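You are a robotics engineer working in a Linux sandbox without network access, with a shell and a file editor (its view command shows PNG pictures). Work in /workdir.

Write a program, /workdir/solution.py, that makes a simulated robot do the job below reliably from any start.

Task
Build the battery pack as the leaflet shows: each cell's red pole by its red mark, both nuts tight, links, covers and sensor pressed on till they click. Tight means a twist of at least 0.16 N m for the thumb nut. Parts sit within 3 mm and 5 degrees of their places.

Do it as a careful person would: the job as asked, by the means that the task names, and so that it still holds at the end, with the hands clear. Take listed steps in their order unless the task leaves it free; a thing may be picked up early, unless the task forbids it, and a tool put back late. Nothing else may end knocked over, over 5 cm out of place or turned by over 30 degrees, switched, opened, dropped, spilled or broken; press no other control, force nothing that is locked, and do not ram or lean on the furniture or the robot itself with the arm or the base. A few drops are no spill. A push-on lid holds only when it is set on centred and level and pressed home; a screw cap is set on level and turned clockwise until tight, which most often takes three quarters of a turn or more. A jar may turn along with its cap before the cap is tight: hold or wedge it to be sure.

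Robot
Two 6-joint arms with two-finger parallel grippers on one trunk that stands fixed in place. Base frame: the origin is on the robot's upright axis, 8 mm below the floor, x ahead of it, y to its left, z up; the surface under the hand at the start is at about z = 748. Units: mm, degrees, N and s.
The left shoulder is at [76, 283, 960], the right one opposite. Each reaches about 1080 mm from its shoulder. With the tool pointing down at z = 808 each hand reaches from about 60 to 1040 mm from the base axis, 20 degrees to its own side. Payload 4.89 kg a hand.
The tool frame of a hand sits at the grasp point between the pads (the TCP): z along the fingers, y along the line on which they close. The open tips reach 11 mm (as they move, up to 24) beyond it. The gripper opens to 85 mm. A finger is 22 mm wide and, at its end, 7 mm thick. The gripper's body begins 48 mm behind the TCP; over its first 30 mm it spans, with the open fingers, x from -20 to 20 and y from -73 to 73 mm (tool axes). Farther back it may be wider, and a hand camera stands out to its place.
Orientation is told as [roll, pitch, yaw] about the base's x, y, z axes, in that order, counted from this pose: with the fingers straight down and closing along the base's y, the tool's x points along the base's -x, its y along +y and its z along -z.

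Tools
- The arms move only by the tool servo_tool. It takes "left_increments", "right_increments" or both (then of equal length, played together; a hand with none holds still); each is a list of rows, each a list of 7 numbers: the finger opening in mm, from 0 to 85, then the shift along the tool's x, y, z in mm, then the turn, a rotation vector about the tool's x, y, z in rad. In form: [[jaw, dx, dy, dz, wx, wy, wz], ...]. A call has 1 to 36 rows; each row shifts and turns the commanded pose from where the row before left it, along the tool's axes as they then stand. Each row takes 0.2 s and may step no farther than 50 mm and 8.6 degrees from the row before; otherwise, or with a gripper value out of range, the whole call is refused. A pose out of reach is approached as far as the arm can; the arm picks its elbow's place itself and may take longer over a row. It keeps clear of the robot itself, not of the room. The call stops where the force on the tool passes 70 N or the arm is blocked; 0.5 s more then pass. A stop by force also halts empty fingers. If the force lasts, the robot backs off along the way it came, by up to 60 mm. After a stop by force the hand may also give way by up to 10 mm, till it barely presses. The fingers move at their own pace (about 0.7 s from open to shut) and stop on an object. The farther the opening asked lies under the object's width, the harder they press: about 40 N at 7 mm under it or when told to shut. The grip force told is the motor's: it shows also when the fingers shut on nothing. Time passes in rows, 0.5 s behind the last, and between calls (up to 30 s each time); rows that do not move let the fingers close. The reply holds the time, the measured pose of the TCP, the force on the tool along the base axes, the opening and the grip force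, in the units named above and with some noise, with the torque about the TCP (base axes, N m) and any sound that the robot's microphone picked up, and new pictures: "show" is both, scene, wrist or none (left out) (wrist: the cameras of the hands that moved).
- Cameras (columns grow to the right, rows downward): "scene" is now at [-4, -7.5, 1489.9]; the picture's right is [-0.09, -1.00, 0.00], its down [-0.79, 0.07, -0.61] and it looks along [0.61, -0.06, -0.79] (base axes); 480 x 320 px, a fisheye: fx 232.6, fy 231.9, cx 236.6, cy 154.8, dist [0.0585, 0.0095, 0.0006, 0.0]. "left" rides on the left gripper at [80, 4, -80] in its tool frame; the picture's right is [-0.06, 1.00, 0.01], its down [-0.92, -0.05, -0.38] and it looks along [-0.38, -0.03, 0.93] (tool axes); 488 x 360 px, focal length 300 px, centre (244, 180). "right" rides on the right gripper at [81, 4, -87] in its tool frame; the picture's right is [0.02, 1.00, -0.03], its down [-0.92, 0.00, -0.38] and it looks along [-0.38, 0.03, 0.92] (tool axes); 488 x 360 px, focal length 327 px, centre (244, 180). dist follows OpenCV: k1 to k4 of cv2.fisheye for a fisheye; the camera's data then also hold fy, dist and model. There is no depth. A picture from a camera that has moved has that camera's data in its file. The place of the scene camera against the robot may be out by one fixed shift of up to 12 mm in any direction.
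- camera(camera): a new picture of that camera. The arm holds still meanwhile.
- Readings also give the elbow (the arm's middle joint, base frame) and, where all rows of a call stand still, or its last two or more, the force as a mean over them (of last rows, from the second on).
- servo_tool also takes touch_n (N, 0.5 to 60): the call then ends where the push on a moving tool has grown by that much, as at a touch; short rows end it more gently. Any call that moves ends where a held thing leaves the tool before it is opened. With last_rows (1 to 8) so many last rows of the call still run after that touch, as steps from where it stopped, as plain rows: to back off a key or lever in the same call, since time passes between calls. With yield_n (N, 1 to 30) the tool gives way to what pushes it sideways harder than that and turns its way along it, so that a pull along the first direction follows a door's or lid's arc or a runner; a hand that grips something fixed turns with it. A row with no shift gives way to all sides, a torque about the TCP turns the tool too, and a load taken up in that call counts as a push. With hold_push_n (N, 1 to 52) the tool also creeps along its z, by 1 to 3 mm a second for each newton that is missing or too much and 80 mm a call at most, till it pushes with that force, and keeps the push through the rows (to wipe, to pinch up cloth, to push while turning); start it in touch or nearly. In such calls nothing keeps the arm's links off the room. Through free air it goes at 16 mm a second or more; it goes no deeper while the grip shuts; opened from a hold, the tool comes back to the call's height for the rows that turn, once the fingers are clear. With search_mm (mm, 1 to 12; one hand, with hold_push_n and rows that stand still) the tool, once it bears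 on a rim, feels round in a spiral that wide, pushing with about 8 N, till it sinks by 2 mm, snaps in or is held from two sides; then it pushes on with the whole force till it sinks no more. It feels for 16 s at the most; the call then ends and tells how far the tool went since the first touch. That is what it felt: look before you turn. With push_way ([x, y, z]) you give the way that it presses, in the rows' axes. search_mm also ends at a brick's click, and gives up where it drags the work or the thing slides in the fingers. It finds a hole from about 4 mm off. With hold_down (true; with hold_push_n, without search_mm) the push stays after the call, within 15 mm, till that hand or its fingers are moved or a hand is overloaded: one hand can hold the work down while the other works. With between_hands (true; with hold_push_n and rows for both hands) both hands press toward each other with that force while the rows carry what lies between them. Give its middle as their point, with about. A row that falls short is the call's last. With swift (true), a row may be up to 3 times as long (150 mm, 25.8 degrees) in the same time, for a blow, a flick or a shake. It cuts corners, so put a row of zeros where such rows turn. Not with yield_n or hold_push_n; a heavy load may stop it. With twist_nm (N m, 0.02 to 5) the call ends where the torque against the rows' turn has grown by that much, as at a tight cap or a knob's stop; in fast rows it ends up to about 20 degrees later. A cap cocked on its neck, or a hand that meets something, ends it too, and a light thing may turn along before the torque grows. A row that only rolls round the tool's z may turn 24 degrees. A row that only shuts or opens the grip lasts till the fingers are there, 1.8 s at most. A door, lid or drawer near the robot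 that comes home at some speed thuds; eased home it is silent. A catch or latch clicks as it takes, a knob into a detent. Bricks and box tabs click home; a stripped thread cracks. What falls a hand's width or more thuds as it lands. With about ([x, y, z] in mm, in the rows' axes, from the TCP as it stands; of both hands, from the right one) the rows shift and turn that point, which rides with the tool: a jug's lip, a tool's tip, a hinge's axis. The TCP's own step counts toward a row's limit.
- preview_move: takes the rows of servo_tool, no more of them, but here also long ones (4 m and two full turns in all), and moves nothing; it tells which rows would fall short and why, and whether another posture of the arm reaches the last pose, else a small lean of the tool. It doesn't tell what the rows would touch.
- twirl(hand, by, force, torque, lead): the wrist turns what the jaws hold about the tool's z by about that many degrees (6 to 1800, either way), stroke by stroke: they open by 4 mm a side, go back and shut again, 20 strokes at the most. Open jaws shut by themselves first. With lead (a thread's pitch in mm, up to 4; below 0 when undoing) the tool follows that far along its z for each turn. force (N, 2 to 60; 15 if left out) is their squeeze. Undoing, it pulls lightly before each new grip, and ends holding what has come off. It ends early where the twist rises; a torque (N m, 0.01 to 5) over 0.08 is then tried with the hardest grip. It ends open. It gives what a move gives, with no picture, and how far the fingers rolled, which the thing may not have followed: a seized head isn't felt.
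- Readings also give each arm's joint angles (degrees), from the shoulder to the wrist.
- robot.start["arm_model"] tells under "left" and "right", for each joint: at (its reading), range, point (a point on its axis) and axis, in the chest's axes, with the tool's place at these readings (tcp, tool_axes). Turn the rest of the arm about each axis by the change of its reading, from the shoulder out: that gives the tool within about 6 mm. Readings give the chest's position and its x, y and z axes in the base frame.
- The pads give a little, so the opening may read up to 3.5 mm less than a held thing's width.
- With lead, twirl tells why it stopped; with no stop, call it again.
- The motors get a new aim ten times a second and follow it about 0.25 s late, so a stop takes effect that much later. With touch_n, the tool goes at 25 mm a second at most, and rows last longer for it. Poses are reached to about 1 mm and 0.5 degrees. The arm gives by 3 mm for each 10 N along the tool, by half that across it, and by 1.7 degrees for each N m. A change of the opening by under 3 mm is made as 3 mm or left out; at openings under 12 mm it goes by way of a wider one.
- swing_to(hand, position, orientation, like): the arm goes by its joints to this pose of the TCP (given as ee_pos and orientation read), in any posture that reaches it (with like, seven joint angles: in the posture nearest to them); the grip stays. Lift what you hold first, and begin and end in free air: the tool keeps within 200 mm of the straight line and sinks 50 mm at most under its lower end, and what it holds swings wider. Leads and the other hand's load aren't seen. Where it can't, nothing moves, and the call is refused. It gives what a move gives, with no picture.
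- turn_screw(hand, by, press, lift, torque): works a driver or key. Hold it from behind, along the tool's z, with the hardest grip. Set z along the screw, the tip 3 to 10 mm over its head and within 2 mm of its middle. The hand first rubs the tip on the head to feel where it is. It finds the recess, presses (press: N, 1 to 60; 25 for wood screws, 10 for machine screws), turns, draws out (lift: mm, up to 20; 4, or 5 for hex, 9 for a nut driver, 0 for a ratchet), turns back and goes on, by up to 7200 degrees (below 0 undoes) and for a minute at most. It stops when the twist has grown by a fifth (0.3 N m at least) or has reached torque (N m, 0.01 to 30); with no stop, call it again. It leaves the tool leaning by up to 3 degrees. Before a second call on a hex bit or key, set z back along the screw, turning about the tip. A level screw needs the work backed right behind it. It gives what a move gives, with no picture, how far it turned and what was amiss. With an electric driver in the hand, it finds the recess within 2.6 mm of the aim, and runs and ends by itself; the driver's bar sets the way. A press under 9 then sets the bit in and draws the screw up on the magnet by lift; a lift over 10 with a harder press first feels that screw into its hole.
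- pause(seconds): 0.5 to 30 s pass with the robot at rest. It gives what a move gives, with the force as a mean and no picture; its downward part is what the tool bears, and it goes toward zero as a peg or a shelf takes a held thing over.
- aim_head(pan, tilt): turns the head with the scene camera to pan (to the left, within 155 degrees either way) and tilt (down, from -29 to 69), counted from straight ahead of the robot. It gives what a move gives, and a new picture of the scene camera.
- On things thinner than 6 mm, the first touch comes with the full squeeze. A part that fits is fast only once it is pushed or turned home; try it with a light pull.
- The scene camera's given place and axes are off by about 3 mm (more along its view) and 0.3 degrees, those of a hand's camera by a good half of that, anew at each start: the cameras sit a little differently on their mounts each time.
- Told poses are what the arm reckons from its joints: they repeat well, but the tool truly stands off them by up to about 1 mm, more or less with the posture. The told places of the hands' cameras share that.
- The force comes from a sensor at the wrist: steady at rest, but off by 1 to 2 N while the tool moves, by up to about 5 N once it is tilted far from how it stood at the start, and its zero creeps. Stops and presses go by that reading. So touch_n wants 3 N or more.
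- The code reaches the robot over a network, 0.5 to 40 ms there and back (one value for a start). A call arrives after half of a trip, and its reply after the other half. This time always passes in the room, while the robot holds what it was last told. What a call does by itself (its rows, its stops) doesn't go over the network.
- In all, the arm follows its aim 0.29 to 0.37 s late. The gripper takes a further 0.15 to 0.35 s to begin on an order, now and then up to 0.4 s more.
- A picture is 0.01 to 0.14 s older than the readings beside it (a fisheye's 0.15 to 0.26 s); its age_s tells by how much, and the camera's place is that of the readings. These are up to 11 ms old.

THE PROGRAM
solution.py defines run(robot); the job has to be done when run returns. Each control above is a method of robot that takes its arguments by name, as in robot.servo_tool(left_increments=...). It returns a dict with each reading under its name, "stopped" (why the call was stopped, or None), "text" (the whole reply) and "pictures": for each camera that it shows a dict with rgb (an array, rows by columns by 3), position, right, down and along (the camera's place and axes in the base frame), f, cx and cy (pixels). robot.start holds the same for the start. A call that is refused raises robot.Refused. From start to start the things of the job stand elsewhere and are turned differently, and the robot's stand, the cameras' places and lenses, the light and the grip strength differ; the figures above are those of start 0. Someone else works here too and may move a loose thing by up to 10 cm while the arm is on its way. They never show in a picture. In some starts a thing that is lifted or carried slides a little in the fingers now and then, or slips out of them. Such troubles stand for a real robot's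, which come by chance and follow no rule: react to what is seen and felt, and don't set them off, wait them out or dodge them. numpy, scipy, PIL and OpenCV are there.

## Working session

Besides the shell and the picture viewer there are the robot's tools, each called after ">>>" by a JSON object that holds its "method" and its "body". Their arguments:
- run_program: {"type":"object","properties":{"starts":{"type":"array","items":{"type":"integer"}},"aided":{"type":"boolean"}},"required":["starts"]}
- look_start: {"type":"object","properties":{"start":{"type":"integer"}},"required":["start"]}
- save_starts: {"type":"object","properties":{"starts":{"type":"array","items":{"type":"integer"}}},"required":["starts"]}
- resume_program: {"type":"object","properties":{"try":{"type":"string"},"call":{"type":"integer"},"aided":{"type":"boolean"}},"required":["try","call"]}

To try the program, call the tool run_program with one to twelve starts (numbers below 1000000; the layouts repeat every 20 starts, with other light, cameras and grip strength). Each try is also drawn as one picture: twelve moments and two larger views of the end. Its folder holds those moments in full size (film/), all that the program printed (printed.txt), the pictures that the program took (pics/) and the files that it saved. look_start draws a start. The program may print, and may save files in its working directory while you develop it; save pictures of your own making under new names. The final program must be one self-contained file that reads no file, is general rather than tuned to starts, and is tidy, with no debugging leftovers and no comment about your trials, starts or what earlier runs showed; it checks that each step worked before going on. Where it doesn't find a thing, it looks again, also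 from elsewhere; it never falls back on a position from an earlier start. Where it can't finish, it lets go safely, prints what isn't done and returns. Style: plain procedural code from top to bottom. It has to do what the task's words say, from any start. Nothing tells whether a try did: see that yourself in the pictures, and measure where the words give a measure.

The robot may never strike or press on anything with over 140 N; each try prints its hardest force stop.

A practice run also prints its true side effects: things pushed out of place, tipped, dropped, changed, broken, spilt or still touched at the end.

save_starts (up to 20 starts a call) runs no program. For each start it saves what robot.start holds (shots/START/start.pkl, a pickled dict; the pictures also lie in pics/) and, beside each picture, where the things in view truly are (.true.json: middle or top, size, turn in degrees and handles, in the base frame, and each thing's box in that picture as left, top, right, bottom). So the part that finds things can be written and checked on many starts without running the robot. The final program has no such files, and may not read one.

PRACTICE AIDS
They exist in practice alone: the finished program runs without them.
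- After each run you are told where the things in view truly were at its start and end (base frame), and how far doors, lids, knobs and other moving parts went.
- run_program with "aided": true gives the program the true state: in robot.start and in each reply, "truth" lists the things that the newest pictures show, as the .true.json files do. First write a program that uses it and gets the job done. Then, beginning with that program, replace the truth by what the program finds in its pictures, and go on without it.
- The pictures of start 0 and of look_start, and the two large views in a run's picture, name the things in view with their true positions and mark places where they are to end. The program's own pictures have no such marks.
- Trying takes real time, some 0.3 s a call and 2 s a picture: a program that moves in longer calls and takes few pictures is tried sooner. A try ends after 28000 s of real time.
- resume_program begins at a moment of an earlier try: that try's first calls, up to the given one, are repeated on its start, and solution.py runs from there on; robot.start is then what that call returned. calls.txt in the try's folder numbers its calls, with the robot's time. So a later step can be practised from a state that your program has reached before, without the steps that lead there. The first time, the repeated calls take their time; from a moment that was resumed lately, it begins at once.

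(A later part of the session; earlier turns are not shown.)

View /workdir/v/a.jpg

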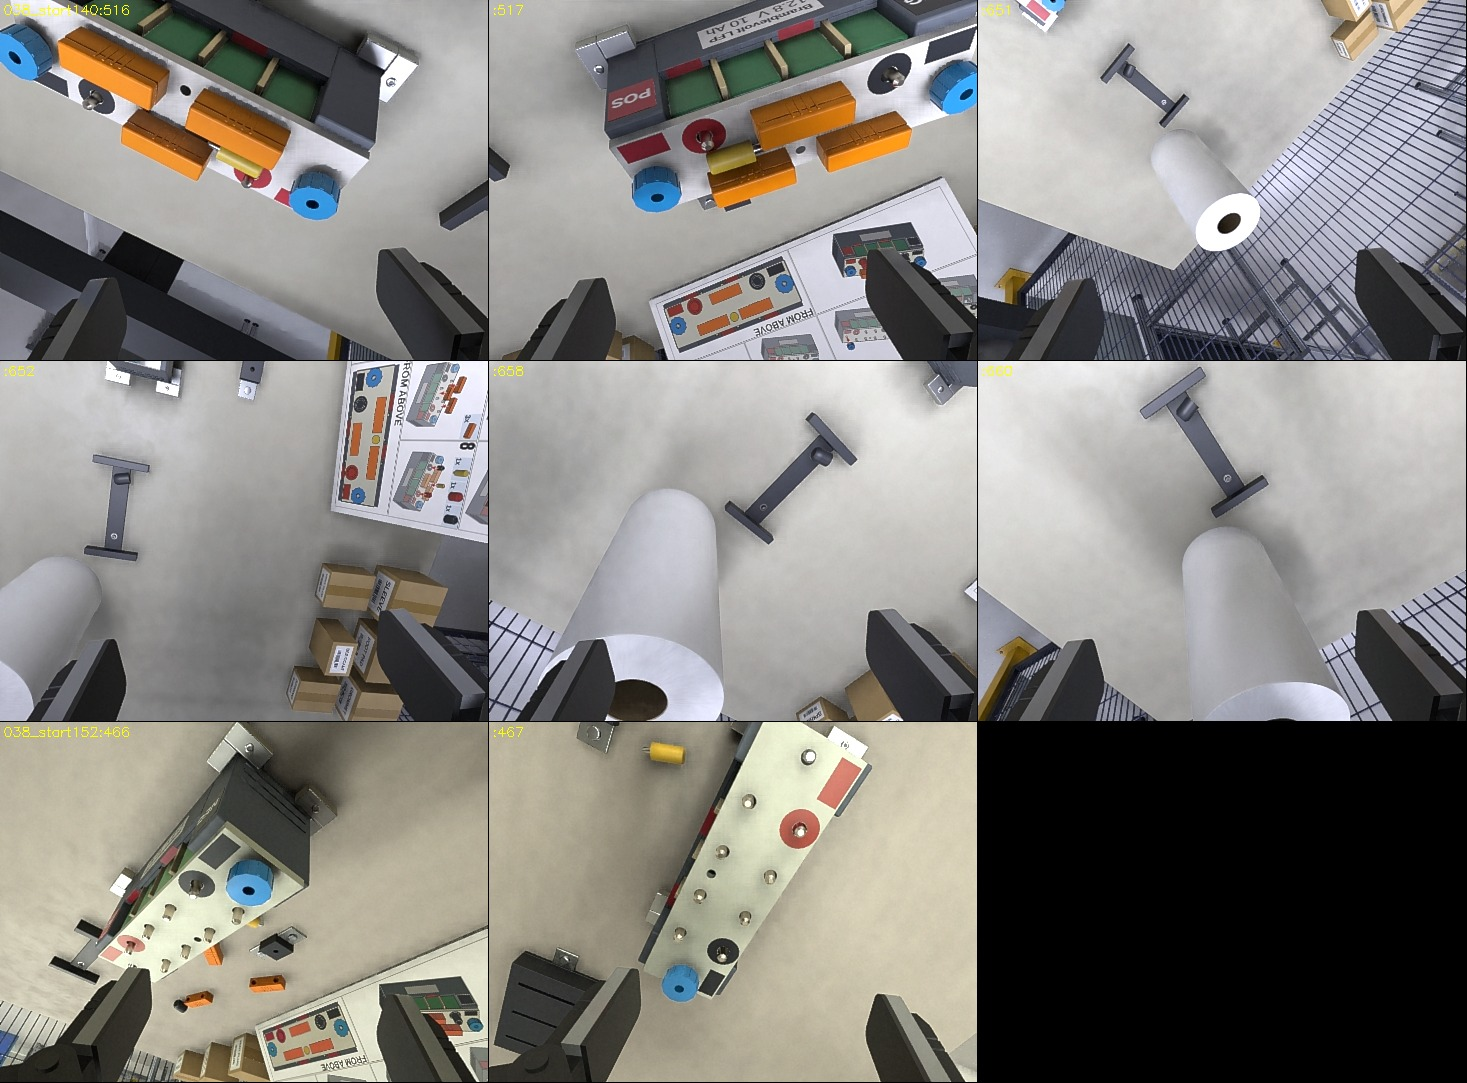

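```bash
cd /workdir && wc -l src/* && cat src/80_handle* 
```

```text
  211 src/10_motion.py
   82 src/20_view.py
  198 src/30_shapes.py
  198 src/40_fit.py
  156 src/50_find.py
  131 src/55_room.py
  147 src/60_travel.py
   77 src/65_survey.py
  248 src/70_plan.py
  305 src/80_handle.py
   23 src/85_search.py
  153 src/90_main.py
 1929 total
# ---------------------------------------------------------------- taking and putting

SEEN, CLEAR = 0.35, 0.6
NUT_TORQUE = 0.28
ENTRY = {"barrier": 35, "cell": 74, "frame": 16.4, "nut": 7, "link": 10.3, "sensor": 7, "red cover": 10.3, "black cover": 10.3}


def go(hand, goal, pace=20.0, **options):
    """A straight move that ends at rest."""
    return play({hand: straight(STATE[hand]["aim"], goal, pace) + [goal] * 2}, **options)


def go_exactly(hand, goal):
    """Steers by the measured pose till the hand is as near as its steps allow."""
    side = STATE[hand]
    for _ in range(4):
        if go(hand, goal, 6)["stopped"]:
            raise Trouble(f"the {hand} hand met something")
        if np.linalg.norm((side["pose"] - goal)[:2, 3]) < 0.45 and apart(side["pose"], goal)[1] < 0.4:
            break
        trim_aim(hand)


def stay(hand, rows=2, **options):
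    return play({hand: [STATE[hand]["aim"]] * rows}, **options)


def set_jaws(hand, opening):
    STATE[hand]["jaw"] = float(np.clip(opening, 0, 85))
    stay(hand)


def look_at(point, distance, ways):
    """Pictures of a point, by the hand that is better placed for it."""
    views = []
    for hand in sorted(HANDS, key=lambda hand: bother(hand, point)):
        if len(views) < min(2, len(ways)):
            views += look_round(hand, point, distance, ways)
    if not views:
        raise Trouble("no camera gets a view of the place")
    return views


def inspect(part):
    """Looks closely at a part, from more sides when in doubt; gives the share of its outline that was seen."""
    kind, guess, views = part["kind"], dict(part), []
    way = heading(resting_frame(part)[0][:, 0]) + 45 * (kind in LAID_IN)
    distance, slant = (200, 32) if kind in LAID_IN else (170, 45)
    for turn in (0, 90, 45):
        middle = centre_of(guess)
        views = views[-2:] + look_at(middle, distance, [(way + turn, slant), (way + turn + 180, slant)])
        pose, on_edge, lead = (*where_expected(part, views), 1) if part["sure"] else (part["pose"], -1, 0)
        colours = [close_likeness(kind, other, views) for other in (pose, *turned_over(kind, pose))]
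        if colours[0] < max(colours) - 0.25:
            on_edge = -1
        if on_edge < CLEAR:
            other = how_it_lies(kind, middle, views, all_but(part))
            pose, on_edge, lead = other if other[1] > on_edge + 0.1 else (pose, on_edge, lead)
        guess["pose"] = pose
        in_view = np.linalg.norm(centre_of(guess) - middle) < 30
        if on_edge < 0.15 or in_view and (turn or on_edge > CLEAR and lead > 0.2):
            break
    if on_edge > SEEN:
        part.update(pose=pose, sure=True)
    return on_edge


def grip_fits(hand):
    side = STATE[hand]
    return max(0.5, side["width"] - 4.5) < side["opening"] < side["span"] + 2.5


def check_grip(hand):
    if not grip_fits(hand):
        raise Trouble(f"the fingers stand {STATE[hand]['opening']:.1f} mm apart, which does not fit the part")


def take(part, plan):
    """Brings the fingers round the part, after a last look, and shuts them."""
    hand, kind = plan["hand"], part["kind"]
    side, grip = STATE[hand], inverse(part["pose"]) @ plan["pose"]
    depth = tip_reach(plan["width"]) - apply(inverse(grip), corners_of(kind))[:, 2].min()
    thickness = resting_frame(part)[1][2]
    flat = thickness < 4 and centre_of(part)[2] < STATE["table"] + 4.5
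    take_turn(hand)
    ready_fingers(hand, plan["width"] + 7 if flat else plan["opening"])
    travel(hand, plan["pose"] @ shift(z=-depth - 20), show="wrist")
    pose, on_edge = fit_edges(kind, part["pose"], [side["view"]], (0.5, 0.5, 0.1, 0, 0, 0.3), all_but(part), reaches=(3.5, 2))
    STATE["failed"].append(plan["pose"])
    if len(outline_points(kind, part["pose"], side["view"], all_but(part))[0]) < 10:
        pose = part["pose"]
    elif on_edge < 0.25:
        raise Trouble("it is not where it was")
    part["pose"] = pose
    go(hand, raised(pose @ grip, -2.5 * flat), 4 - 2 * flat, touch_n=4)
    if side["pose"][2, 3] - (pose @ grip)[2, 3] > np.clip(thickness / 3, 2, 3.5):
        go(hand, side["aim"] @ shift(z=-30))
        raise Trouble("the fingers met something on their way to it")
    squeezed = plan["width"] - 3 if plan["on_socket"] else 0.0
    set_jaws(hand, max(squeezed, plan["width"] - 12) if plan["width"] > 30 else squeezed)
    miss = change_of(inverse(side["pose"]) @ pose @ grip)
    side.update(load=part, hold=stepped(miss * (1, 0, 1, 0, 1, 0)) @ plan["hold"], width=plan["width"], span=plan["span"],
                places=[pose, plan["goal"]])
    check_grip(hand)
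    side["jaw"] = squeezed
    STATE["failed"].pop()


def lift(hand, height):
    side = STATE[hand]
    stopped = go(hand, raised(side["aim"], height), 5, touch_n=9 if side["load"]["kind"] in LAID_IN else 5)["stopped"]
    check_grip(hand)
    if stopped:
        STATE["failed"].append(side["pose"])
        let_go(hand)
        raise Trouble("it does not come free")


def measure_hold(hand):
    """Finds in the newest picture how far the part has slid down between the fingers; tells whether it is seen there."""
    side = STATE[hand]
    part, pose, fits = side["load"], side["pose"] @ side["hold"], []
    check_grip(hand)
    tools = side["pose"], side["places"][0] @ inverse(side["hold"])
    stands_out = part["kind"] not in ("sensor", "red cover")
    for pitch in {10 * round(heading(-tool[2, 2::-2]) / 10) for tool in tools}:
        pads = side["pose"] @ shift(z=15) @ spin(y=pitch)
        for slide, doubt in ((0, 0.7), (0, 3), (3, 3), (6, 3), (9, 3), (12, 3)):
            fitted, on_edge = fit_edges(part["kind"], shift(*pads[:3, 2] * slide) @ pose, [side["view"]],
                                        (0.4, 0.5, doubt, 0.1, 0.6, 0.3), axes=pads, reaches=(3 + doubt, 3, 2), coloured=stands_out)
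            fits.append((on_edge - 0.16 * ramp(apart(fitted, pose)[0], 3, 3), fitted))
    on_edge, fitted = max(fits, key=lambda fit: fit[0])
    part["pose"] = fitted if on_edge > 0.2 else pose
    side["hold"] = inverse(side["pose"]) @ part["pose"]
    return on_edge > 0.2


def move_base(base, pose):
    """Notes where a base truly stands, with all that is fitted to it."""
    change = pose @ inverse(base["pose"])
    for part in STATE["parts"]:
        if part is base or part.get("fitted") and base.get("fitted"):
            part["pose"] = change @ part["pose"]


def measure_base(hand, base):
    """Looks at the thing that is to take a part, and round about if it has gone."""
    for _ in range(3):
        middle, way = centre_of(base), heading(base["pose"][:, 0])
        views = look_round(hand, middle, 240 if base is STATE["case"] else 200, [(way + 20, 24), (way + 200, 24)])
        pose, on_edge = where_expected(base, views) if views else (None, 0)
        if on_edge > 0.4:
            return move_base(base, pose)
        views = look_at(middle, 400, [(way + turn, 25) for turn in range(45, 360, 90)])
        spots = level_grid(middle - 120, middle + 121, 10, 0).reshape(-1, 3)
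        poses = np.concatenate([turned_copies([base["pose"]], middle_of(base["kind"]), spot, 12) for spot in spots])
        move_base(base, best_pose(base["kind"], poses, views, (6, 6, 0, 0, 0, 6), 10)[0])
    raise Trouble(f"the {base['kind']} is not to be seen")


def gap_left(hand, goal):
    """How far the held part is above its goal."""
    return (STATE[hand]["pose"] @ STATE[hand]["hold"])[2, 3] - goal[2, 3]


def entered_below(kind):
    """The height over its seat under which a part is known to have found the way in."""
    return ENTRY[kind] * STATE["scale"] * (1.3 if kind == "nut" else 0.55)


def insert(hand, base, seat):
    """Lowers the held part into its seat on the base, feeling for the way in if it meets the rim."""
    side = STATE[hand]
    kind = side["load"]["kind"]
    entry = ENTRY[kind] * STATE["scale"]
    travel(hand, raised(base["pose"] @ seat, max(entry, 15) + 20) @ inverse(side["hold"]), show="wrist")
    if not measure_hold(hand):
        raise Trouble("it sits askew in the fingers")
    if kind not in ("cell", "frame"):
        pose, on_edge = fit_edges(base["kind"], base["pose"], [side["view"]], (0.5, 0.5, 0.1, 0, 0, 0.3), all_but(base), reaches=(3, 2))
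        move_base(base, pose if on_edge > 0.65 else base["pose"])
    goal = base["pose"] @ seat
    for aside, search in ((0, 2), (0.8, 3), (-0.8, 4)):
        home = goal @ shift(x=aside) @ inverse(side["hold"])
        go_exactly(hand, raised(home, entry + 5))
        for feeling in (False, True):
            if feeling:
                stay(hand, 4, hold_push_n=10, search_mm=search, push_way=(-side["aim"][2, :3]).tolist())
                home = raised(side["pose"], -gap_left(hand, goal))
            go(hand, raised(home, -5), 1.5, touch_n=4)
            check_grip(hand)
            if gap_left(hand, goal) > entered_below(kind):
                stay(hand, show="wrist")
                measure_hold(hand)
            if gap_left(hand, goal) < entered_below(kind) or STATE["clicked"]:
                return
    side["load"]["misfit"] = bool(SHAPES[kind].get("sockets"))
    raise Trouble("it does not go into its seat")


def set_down(hand, goal):
    """Lowers the held part onto the table."""
    side = STATE[hand]
    travel(hand, raised(goal, 30) @ inverse(side["hold"]), show="wrist")
    measure_hold(hand)
    home = goal @ inverse(side["hold"])
    if not go(hand, raised(home, 7), 4, touch_n=4)["stopped"]:
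        go(hand, raised(home, -5), 1, touch_n=3)
    if side["load"]["kind"] == "frame" and abs(goal[2, 0]) > 0.5:
        lay_flat(hand)


def lay_flat(hand):
    """Lowers the held end of a part that stands aslant on its other end, so that it pivots between the fingers."""
    side, part = STATE[hand], STATE[hand]["load"]
    pose, pads = side["pose"] @ side["hold"], apply(side["aim"], (0, 0, 16))
    foot = np.mean(sorted(apply(pose, corners_of(part["kind"])), key=lambda corner: corner[2])[:2], 0)
    fall = unit(np.cross(UP, pads - foot)) * (87 - angle_between(UP, pads - foot))
    rise = unit(np.cross(UP, side["aim"][:3, 2])) * angle_between(-UP, side["aim"][:3, 2])
    path = np.array([shift(*foot + apply(spin(*fall * share), pads - foot)) @ spin(*rise * share) @ shift(*-pads) @ side["aim"]
                     for share in np.linspace(0, 1, 72)])
    blocked = strain(hand, path, side["width"], [part], 5) >= IMPOSSIBLE
    play({hand: [side["aim"], *path[np.cumsum(blocked) == 0]]}, touch_n=20)
    side["hold"], part["sure"] = inverse(side["pose"]) @ shift(*foot) @ spin(*fall) @ shift(*-foot) @ pose, False


def let_go(hand):
    side = STATE[hand]
    side["load"]["pose"] = side["pose"] @ side["hold"]
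    set_jaws(hand, side["span"] + 8)
    side["load"] = None
    go(hand, side["aim"] @ shift(z=-55), 12, show="wrist")


def bear_down(hand, forces):
    """Presses down harder and harder till the click comes."""
    for force in forces:
        if not STATE["clicked"]:
            go(hand, raised(STATE[hand]["pose"], -4 - 0.55 * force), 1.2, touch_n=force)


def press_home(part, forces):
    """Presses on the part with the shut fingers."""
    top = apply(part["pose"], 2 * middle_of(part["kind"]))
    frame = moved_to(STATE["case"]["pose"], top + tip_reach(0) * UP)
    poses = [frame @ spin(z=yaw) @ DOWNWARD for yaw in range(0, 360, 180 if part["kind"] == "link" else 90)]
    costs = np.array([strain(hand, poses, 0, [part], 3) + bother(hand, top)
                      + [0.02 * apart(pose, STATE[hand]["aim"])[1] for pose in poses] for hand in HANDS])
    hand, pose = HANDS[costs.min(1).argmin()], poses[costs.min(0).argmin()]
    take_turn(hand)
    ready_fingers(hand, 0)
    travel(hand, raised(pose, 25))
    go(hand, raised(pose, -3), 1.5, touch_n=4)
    bear_down(hand, forces)
    go(hand, raised(pose, 50), 12)


def roll_to(hand, roll, pace, **options):
    """Turns the hand about the tool's axis; tells whether the twist rose."""
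    start = STATE[hand]["aim"]
    turn = roll - posture(hand, start)["roll"]
    path = [start @ spin(z=angle) for angle in np.linspace(0, turn, int(abs(turn) / pace) + 2)[1:]]
    return "torque" in (play({hand: path}, **options)["stopped"] or "")


def turn_tight(hand):
    """Turns the seated nut slowly with the hardest grip, pressing down so that the pack stays; tells whether it is tight."""
    side = STATE[hand]
    set_jaws(hand, side["width"] + 6)
    unloaded = side["twist"]
    set_jaws(hand, 0)
    check_grip(hand)
    stay(hand, 10, hold_push_n=15)
    missing = float(np.clip(NUT_TORQUE - (unloaded - side["twist"]), 0.15, 0.5))
    tight = roll_to(hand, posture(hand, side["aim"])["roll"] + 20, 0.6, twist_nm=missing, hold_push_n=15)
    tight = tight or unloaded - side["twist"] > 0.75 * NUT_TORQUE
    stay(hand, 6, hold_push_n=2)
    return tight


def tighten(hand, seat):
    """Runs the held nut down its stud stroke by stroke, then turns it tight slowly while pressing the pack down."""
    side = STATE[hand]
    centred = moved_to(seat @ DOWNWARD, [*seat[:2, 3], side["pose"][2, 3]])
    rolls, now = np.arange(-150, 131, 10), posture(hand, side["pose"])["roll"]
    blocked = rolls[strain(hand, [with_roll(hand, centred, roll) for roll in rolls], 34, [side["load"]], 4) > 30]
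    first = max([-150, *blocked[blocked < now - 5] + 15])
    last = min([first + 210, 130, *blocked[blocked > now + 5] - 35])
    lowest, turned = (seat @ inverse(side["hold"]))[2, 3], 0
    for _ in range(40):
        now = posture(hand, side["aim"])["roll"]
        set_jaws(hand, side["width"] - 5 if turned < 2400 else 0)
        if roll_to(hand, max(last, now + 20), 6, twist_nm=0.09, hold_push_n=4) and turn_tight(hand):
            return True
        check_grip(hand)
        turned += posture(hand, side["aim"])["roll"] - now
        if turned > 3600:
            break
        set_jaws(hand, side["width"] + 10)
        roll_to(hand, first, 22)
        go(hand, with_roll(hand, moved_to(centred, [*seat[:2, 3], max(lowest, side["pose"][2, 3])]), first))
        trim_aim(hand)
    return False
```

```bash
cd /workdir && cat src/85_search* src/90_main*
```

```text
# ---------------------------------------------------------------- looking again

def find_again(part):
    """Looks for a part that is not where it was: near by, in a wider circle, then on the whole table."""
    kind, middle, repeats, checked = part["kind"], np.r_[centre_of(part)[:2], STATE["table"] + 30], STATE["searches"], []
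    STATE["parts"] = all_but(part)
    try:
        for reach, enough in ((170, CLEAR), (320, 0.48), (900, SEEN)):
            ways = [(azimuth + reach + 30 * repeats, 25 + 8 * repeats) for azimuth in range(0, 360, 90)]
            views = look_at(middle, 200 + reach, ways) if reach < 900 else survey(20 + 20 * repeats)
            low, high = np.maximum(middle[:2] - reach, WORK_AREA[0]), np.minimum(middle[:2] + reach, WORK_AREA[1])
            for found in [None, *new_parts(kind, views, low, high, fallen=True)[:3]]:
                if found and found["score"] > 0.5 and all(np.linalg.norm(centre_of(found) - centre_of(other)) > 15 for other in checked):
                    found["score"] = inspect(found)
                    checked.append(found)
                if any(other["score"] > enough for other in checked):
                    return part.update(max(checked, key=lambda other: other["score"]))
    finally:
        STATE["parts"].append(part)
    STATE["searches"] += 1
    raise Trouble("it is not to be seen")


# ---------------------------------------------------------------- the job

def leaflet_steps():
    """The parts in the leaflet's order, each with the thing that takes it and its seat there."""
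    steps = [("barrier", "case", (x, 0, RIB), 0) for x in (-PITCH, 0, PITCH)]
    steps += [("cell", "case", (BAYS[bay], 0, FLOOR), 180 * (bay % 2)) for bay in (0, 2, 1, 3)]
    steps += [("frame", "case", (0, 0, DECK), 0)]
    steps += [("nut", "frame", (x, 0, LID - DECK), 0) for x in (-STUD, STUD)]
    steps += [(kind, "frame", (x, y, LID - DECK), 0) for kind, x, y in (
        ("link", -PITCH, ROW), ("link", PITCH, ROW), ("link", 0, -ROW),
        ("sensor", 0, ROW), ("red cover", BAYS[3], -ROW), ("black cover", BAYS[0], -ROW))]
    return [{"kind": kind, "base": base, "seat": shift(*np.multiply(place, STATE["scale"])) @ spin(z=yaw),
             "part": None, "tight": False, "done": False}
            for kind, base, place, yaw in steps]


def in_seat(part, seat, height):
    """Whether the part stands square over its seat, and less than this high above it."""
    kind, local = part["kind"], inverse(seat) @ part["pose"]
    offset = apply(local, middle_of(kind)) - middle_of(kind)
    upright = abs(local[2, 2]) if kind == "barrier" else local[2, 2]
    along = 1 if kind in ROUND else abs(local[0, 0]) if kind in ("barrier", "link") else local[0, 0]
    return np.hypot(*offset[:2]) < 3 and -4 < offset[2] < height and min(upright, along) > 0.99


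def next_part(kind, base):
    """The loose part of this kind that lies nearest, unless no hand got at it."""
    loose = [part for part in STATE["parts"] if part["kind"] == kind and not part.get("fitted")]
    return min(loose, key=lambda part: (part.get("awkward", 0), np.linalg.norm(centre_of(part) - centre_of(base))),
               default={"kind": kind, "pose": STATE["case"]["pose"], "sure": False, "lost": True})


def carry(step, base):
    """Takes the step's part to its seat or a move nearer to it; gives the hand if it now holds the part in its seat."""
    part = step["part"]
    for STATE["margin"] in TALL_MARGINS[:1 + 6 * part.get("awkward", 0)]:
        plan = make_plan(part, base, step["seat"])
        if plan["cost"] < IMPOSSIBLE:
            break
    STATE["margin"] = TALL_MARGINS[0]
    if plan["cost"] >= IMPOSSIBLE:
        part["awkward"], step["part"] = part.get("awkward", 0) + 1, None
        raise Trouble("no hand gets at it")
    hand = plan["hand"]
    if "base" in plan:
        seat = inverse(plan["base"]["pose"]) @ plan["goal"]
        measure_base(hand, plan["base"])
    take(part, plan)
    if in_seat(part, base["pose"] @ step["seat"], entered_below(part["kind"])):
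        return hand
    lift(hand, 30)
    if "base" in plan:
        insert(hand, plan["base"], seat)
    else:
        set_down(hand, plan["goal"])
        part["moves"] = part.get("moves", 0) + 1
    return hand if plan.get("base") is base else let_go(hand)


def advance(step, base):
    """Does the next thing that a step needs; tells whether its part is now in for good."""
    kind = step["kind"]
    part = step["part"] = step["part"] or next_part(kind, base)
    enough = SEEN if part["sure"] else CLEAR
    if part.pop("lost", False) or inspect(part) <= enough:
        find_again(part)
    seat = base["pose"] @ step["seat"]
    if STATE["clicked"] or (kind in LAID_IN or step["tight"]) and in_seat(part, seat, 2.5):
        return True
    if kind != "nut" and in_seat(part, seat, entered_below(kind)):
        press_home(part, [12] if kind in LAID_IN else [30, 45, 59])
        return STATE["clicked"]
    hand = carry(step, base)
    if not hand:
        return False
    seat = base["pose"] @ step["seat"]
    if kind == "nut":
        step["tight"] = tighten(hand, seat)
    elif kind not in LAID_IN:
        bear_down(hand, [14, 28, 42, 56])
    let_go(hand)
    part["pose"], on_edge = fit_edges(kind, seat, [STATE[hand]["view"]], (0.5, 0.5, 2, 0, 0, 0.3), all_but(part), reaches=(3, 2))
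    return STATE["clicked"] or (kind in LAID_IN or step["tight"]) and on_edge > 0.45 and in_seat(part, seat, 2.0)


def free_hands():
    """After some trouble: puts back what a hand still holds, or else lets go where it is, and gets clear."""
    for hand in HANDS:
        side, part = STATE[hand], STATE[hand]["load"]
        if not part:
            continue
        stay(hand, 4)
        if side["opening"] < 1.5:
            below = [place for place in side["places"] if np.linalg.norm((side["pose"] @ side["hold"] - place)[:2, 3]) < 10]
            part["pose"] = below[0] if below else moved_to(part["pose"], [*side["pose"][:2, 3], STATE["table"]])
            part.update(lost=not below, sure=part["kind"] in LAID_IN)
            side["load"] = None
            go(hand, raised(side["aim"], 60), 12)
        elif grip_fits(hand) and not STATE["clicked"] and not side.pop("putting back", False):
            side["putting back"] = True
            lift(hand, 45)
            set_down(hand, side["places"][0])
            let_go(hand)
        else:
            go(hand, raised(side["aim"], -200), 5, touch_n=3)
            let_go(hand)
            part["sure"] = False
        side.pop("putting back", None)


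def build():
    """Works through the leaflet; a step that fails is tried afresh from what is then seen."""
    for step in STATE["steps"]:
        base = next(part for part in STATE["parts"] if part["kind"] == step["base"])
        STATE.update(clicked=False, failed=[], searches=0)
        for _ in range(14):
            if not step["done"] and STATE["searches"] < 3:
                try:
                    free_hands()
                    step["done"] = advance(step, base)
                except Trouble as trouble:
                    print(f"{step['kind']}: {trouble}")
        if not step["done"]:
            return
        step["part"].update(fitted=True, pose=base["pose"] @ step["seat"])


def wind_up():
    """Puts down what is still held, takes the hands clear and tells how far the job has got."""
    for _ in range(3):
        try:
            free_hands()
            take_turn(None)
            break
        except Trouble as trouble:
            print(trouble)
    missing = [step["kind"] for step in STATE["steps"] if not step["done"]]
    print("not done: " + ", ".join(missing) if missing else "the pack is built")


def run(robot):
    try:
        begin(robot)
        take_stock()
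        for hand in HANDS[::-1]:
            calibrate(hand)
        STATE["steps"] = leaflet_steps()
        build()
    except Trouble as trouble:
        print(trouble)
    wind_up()
```

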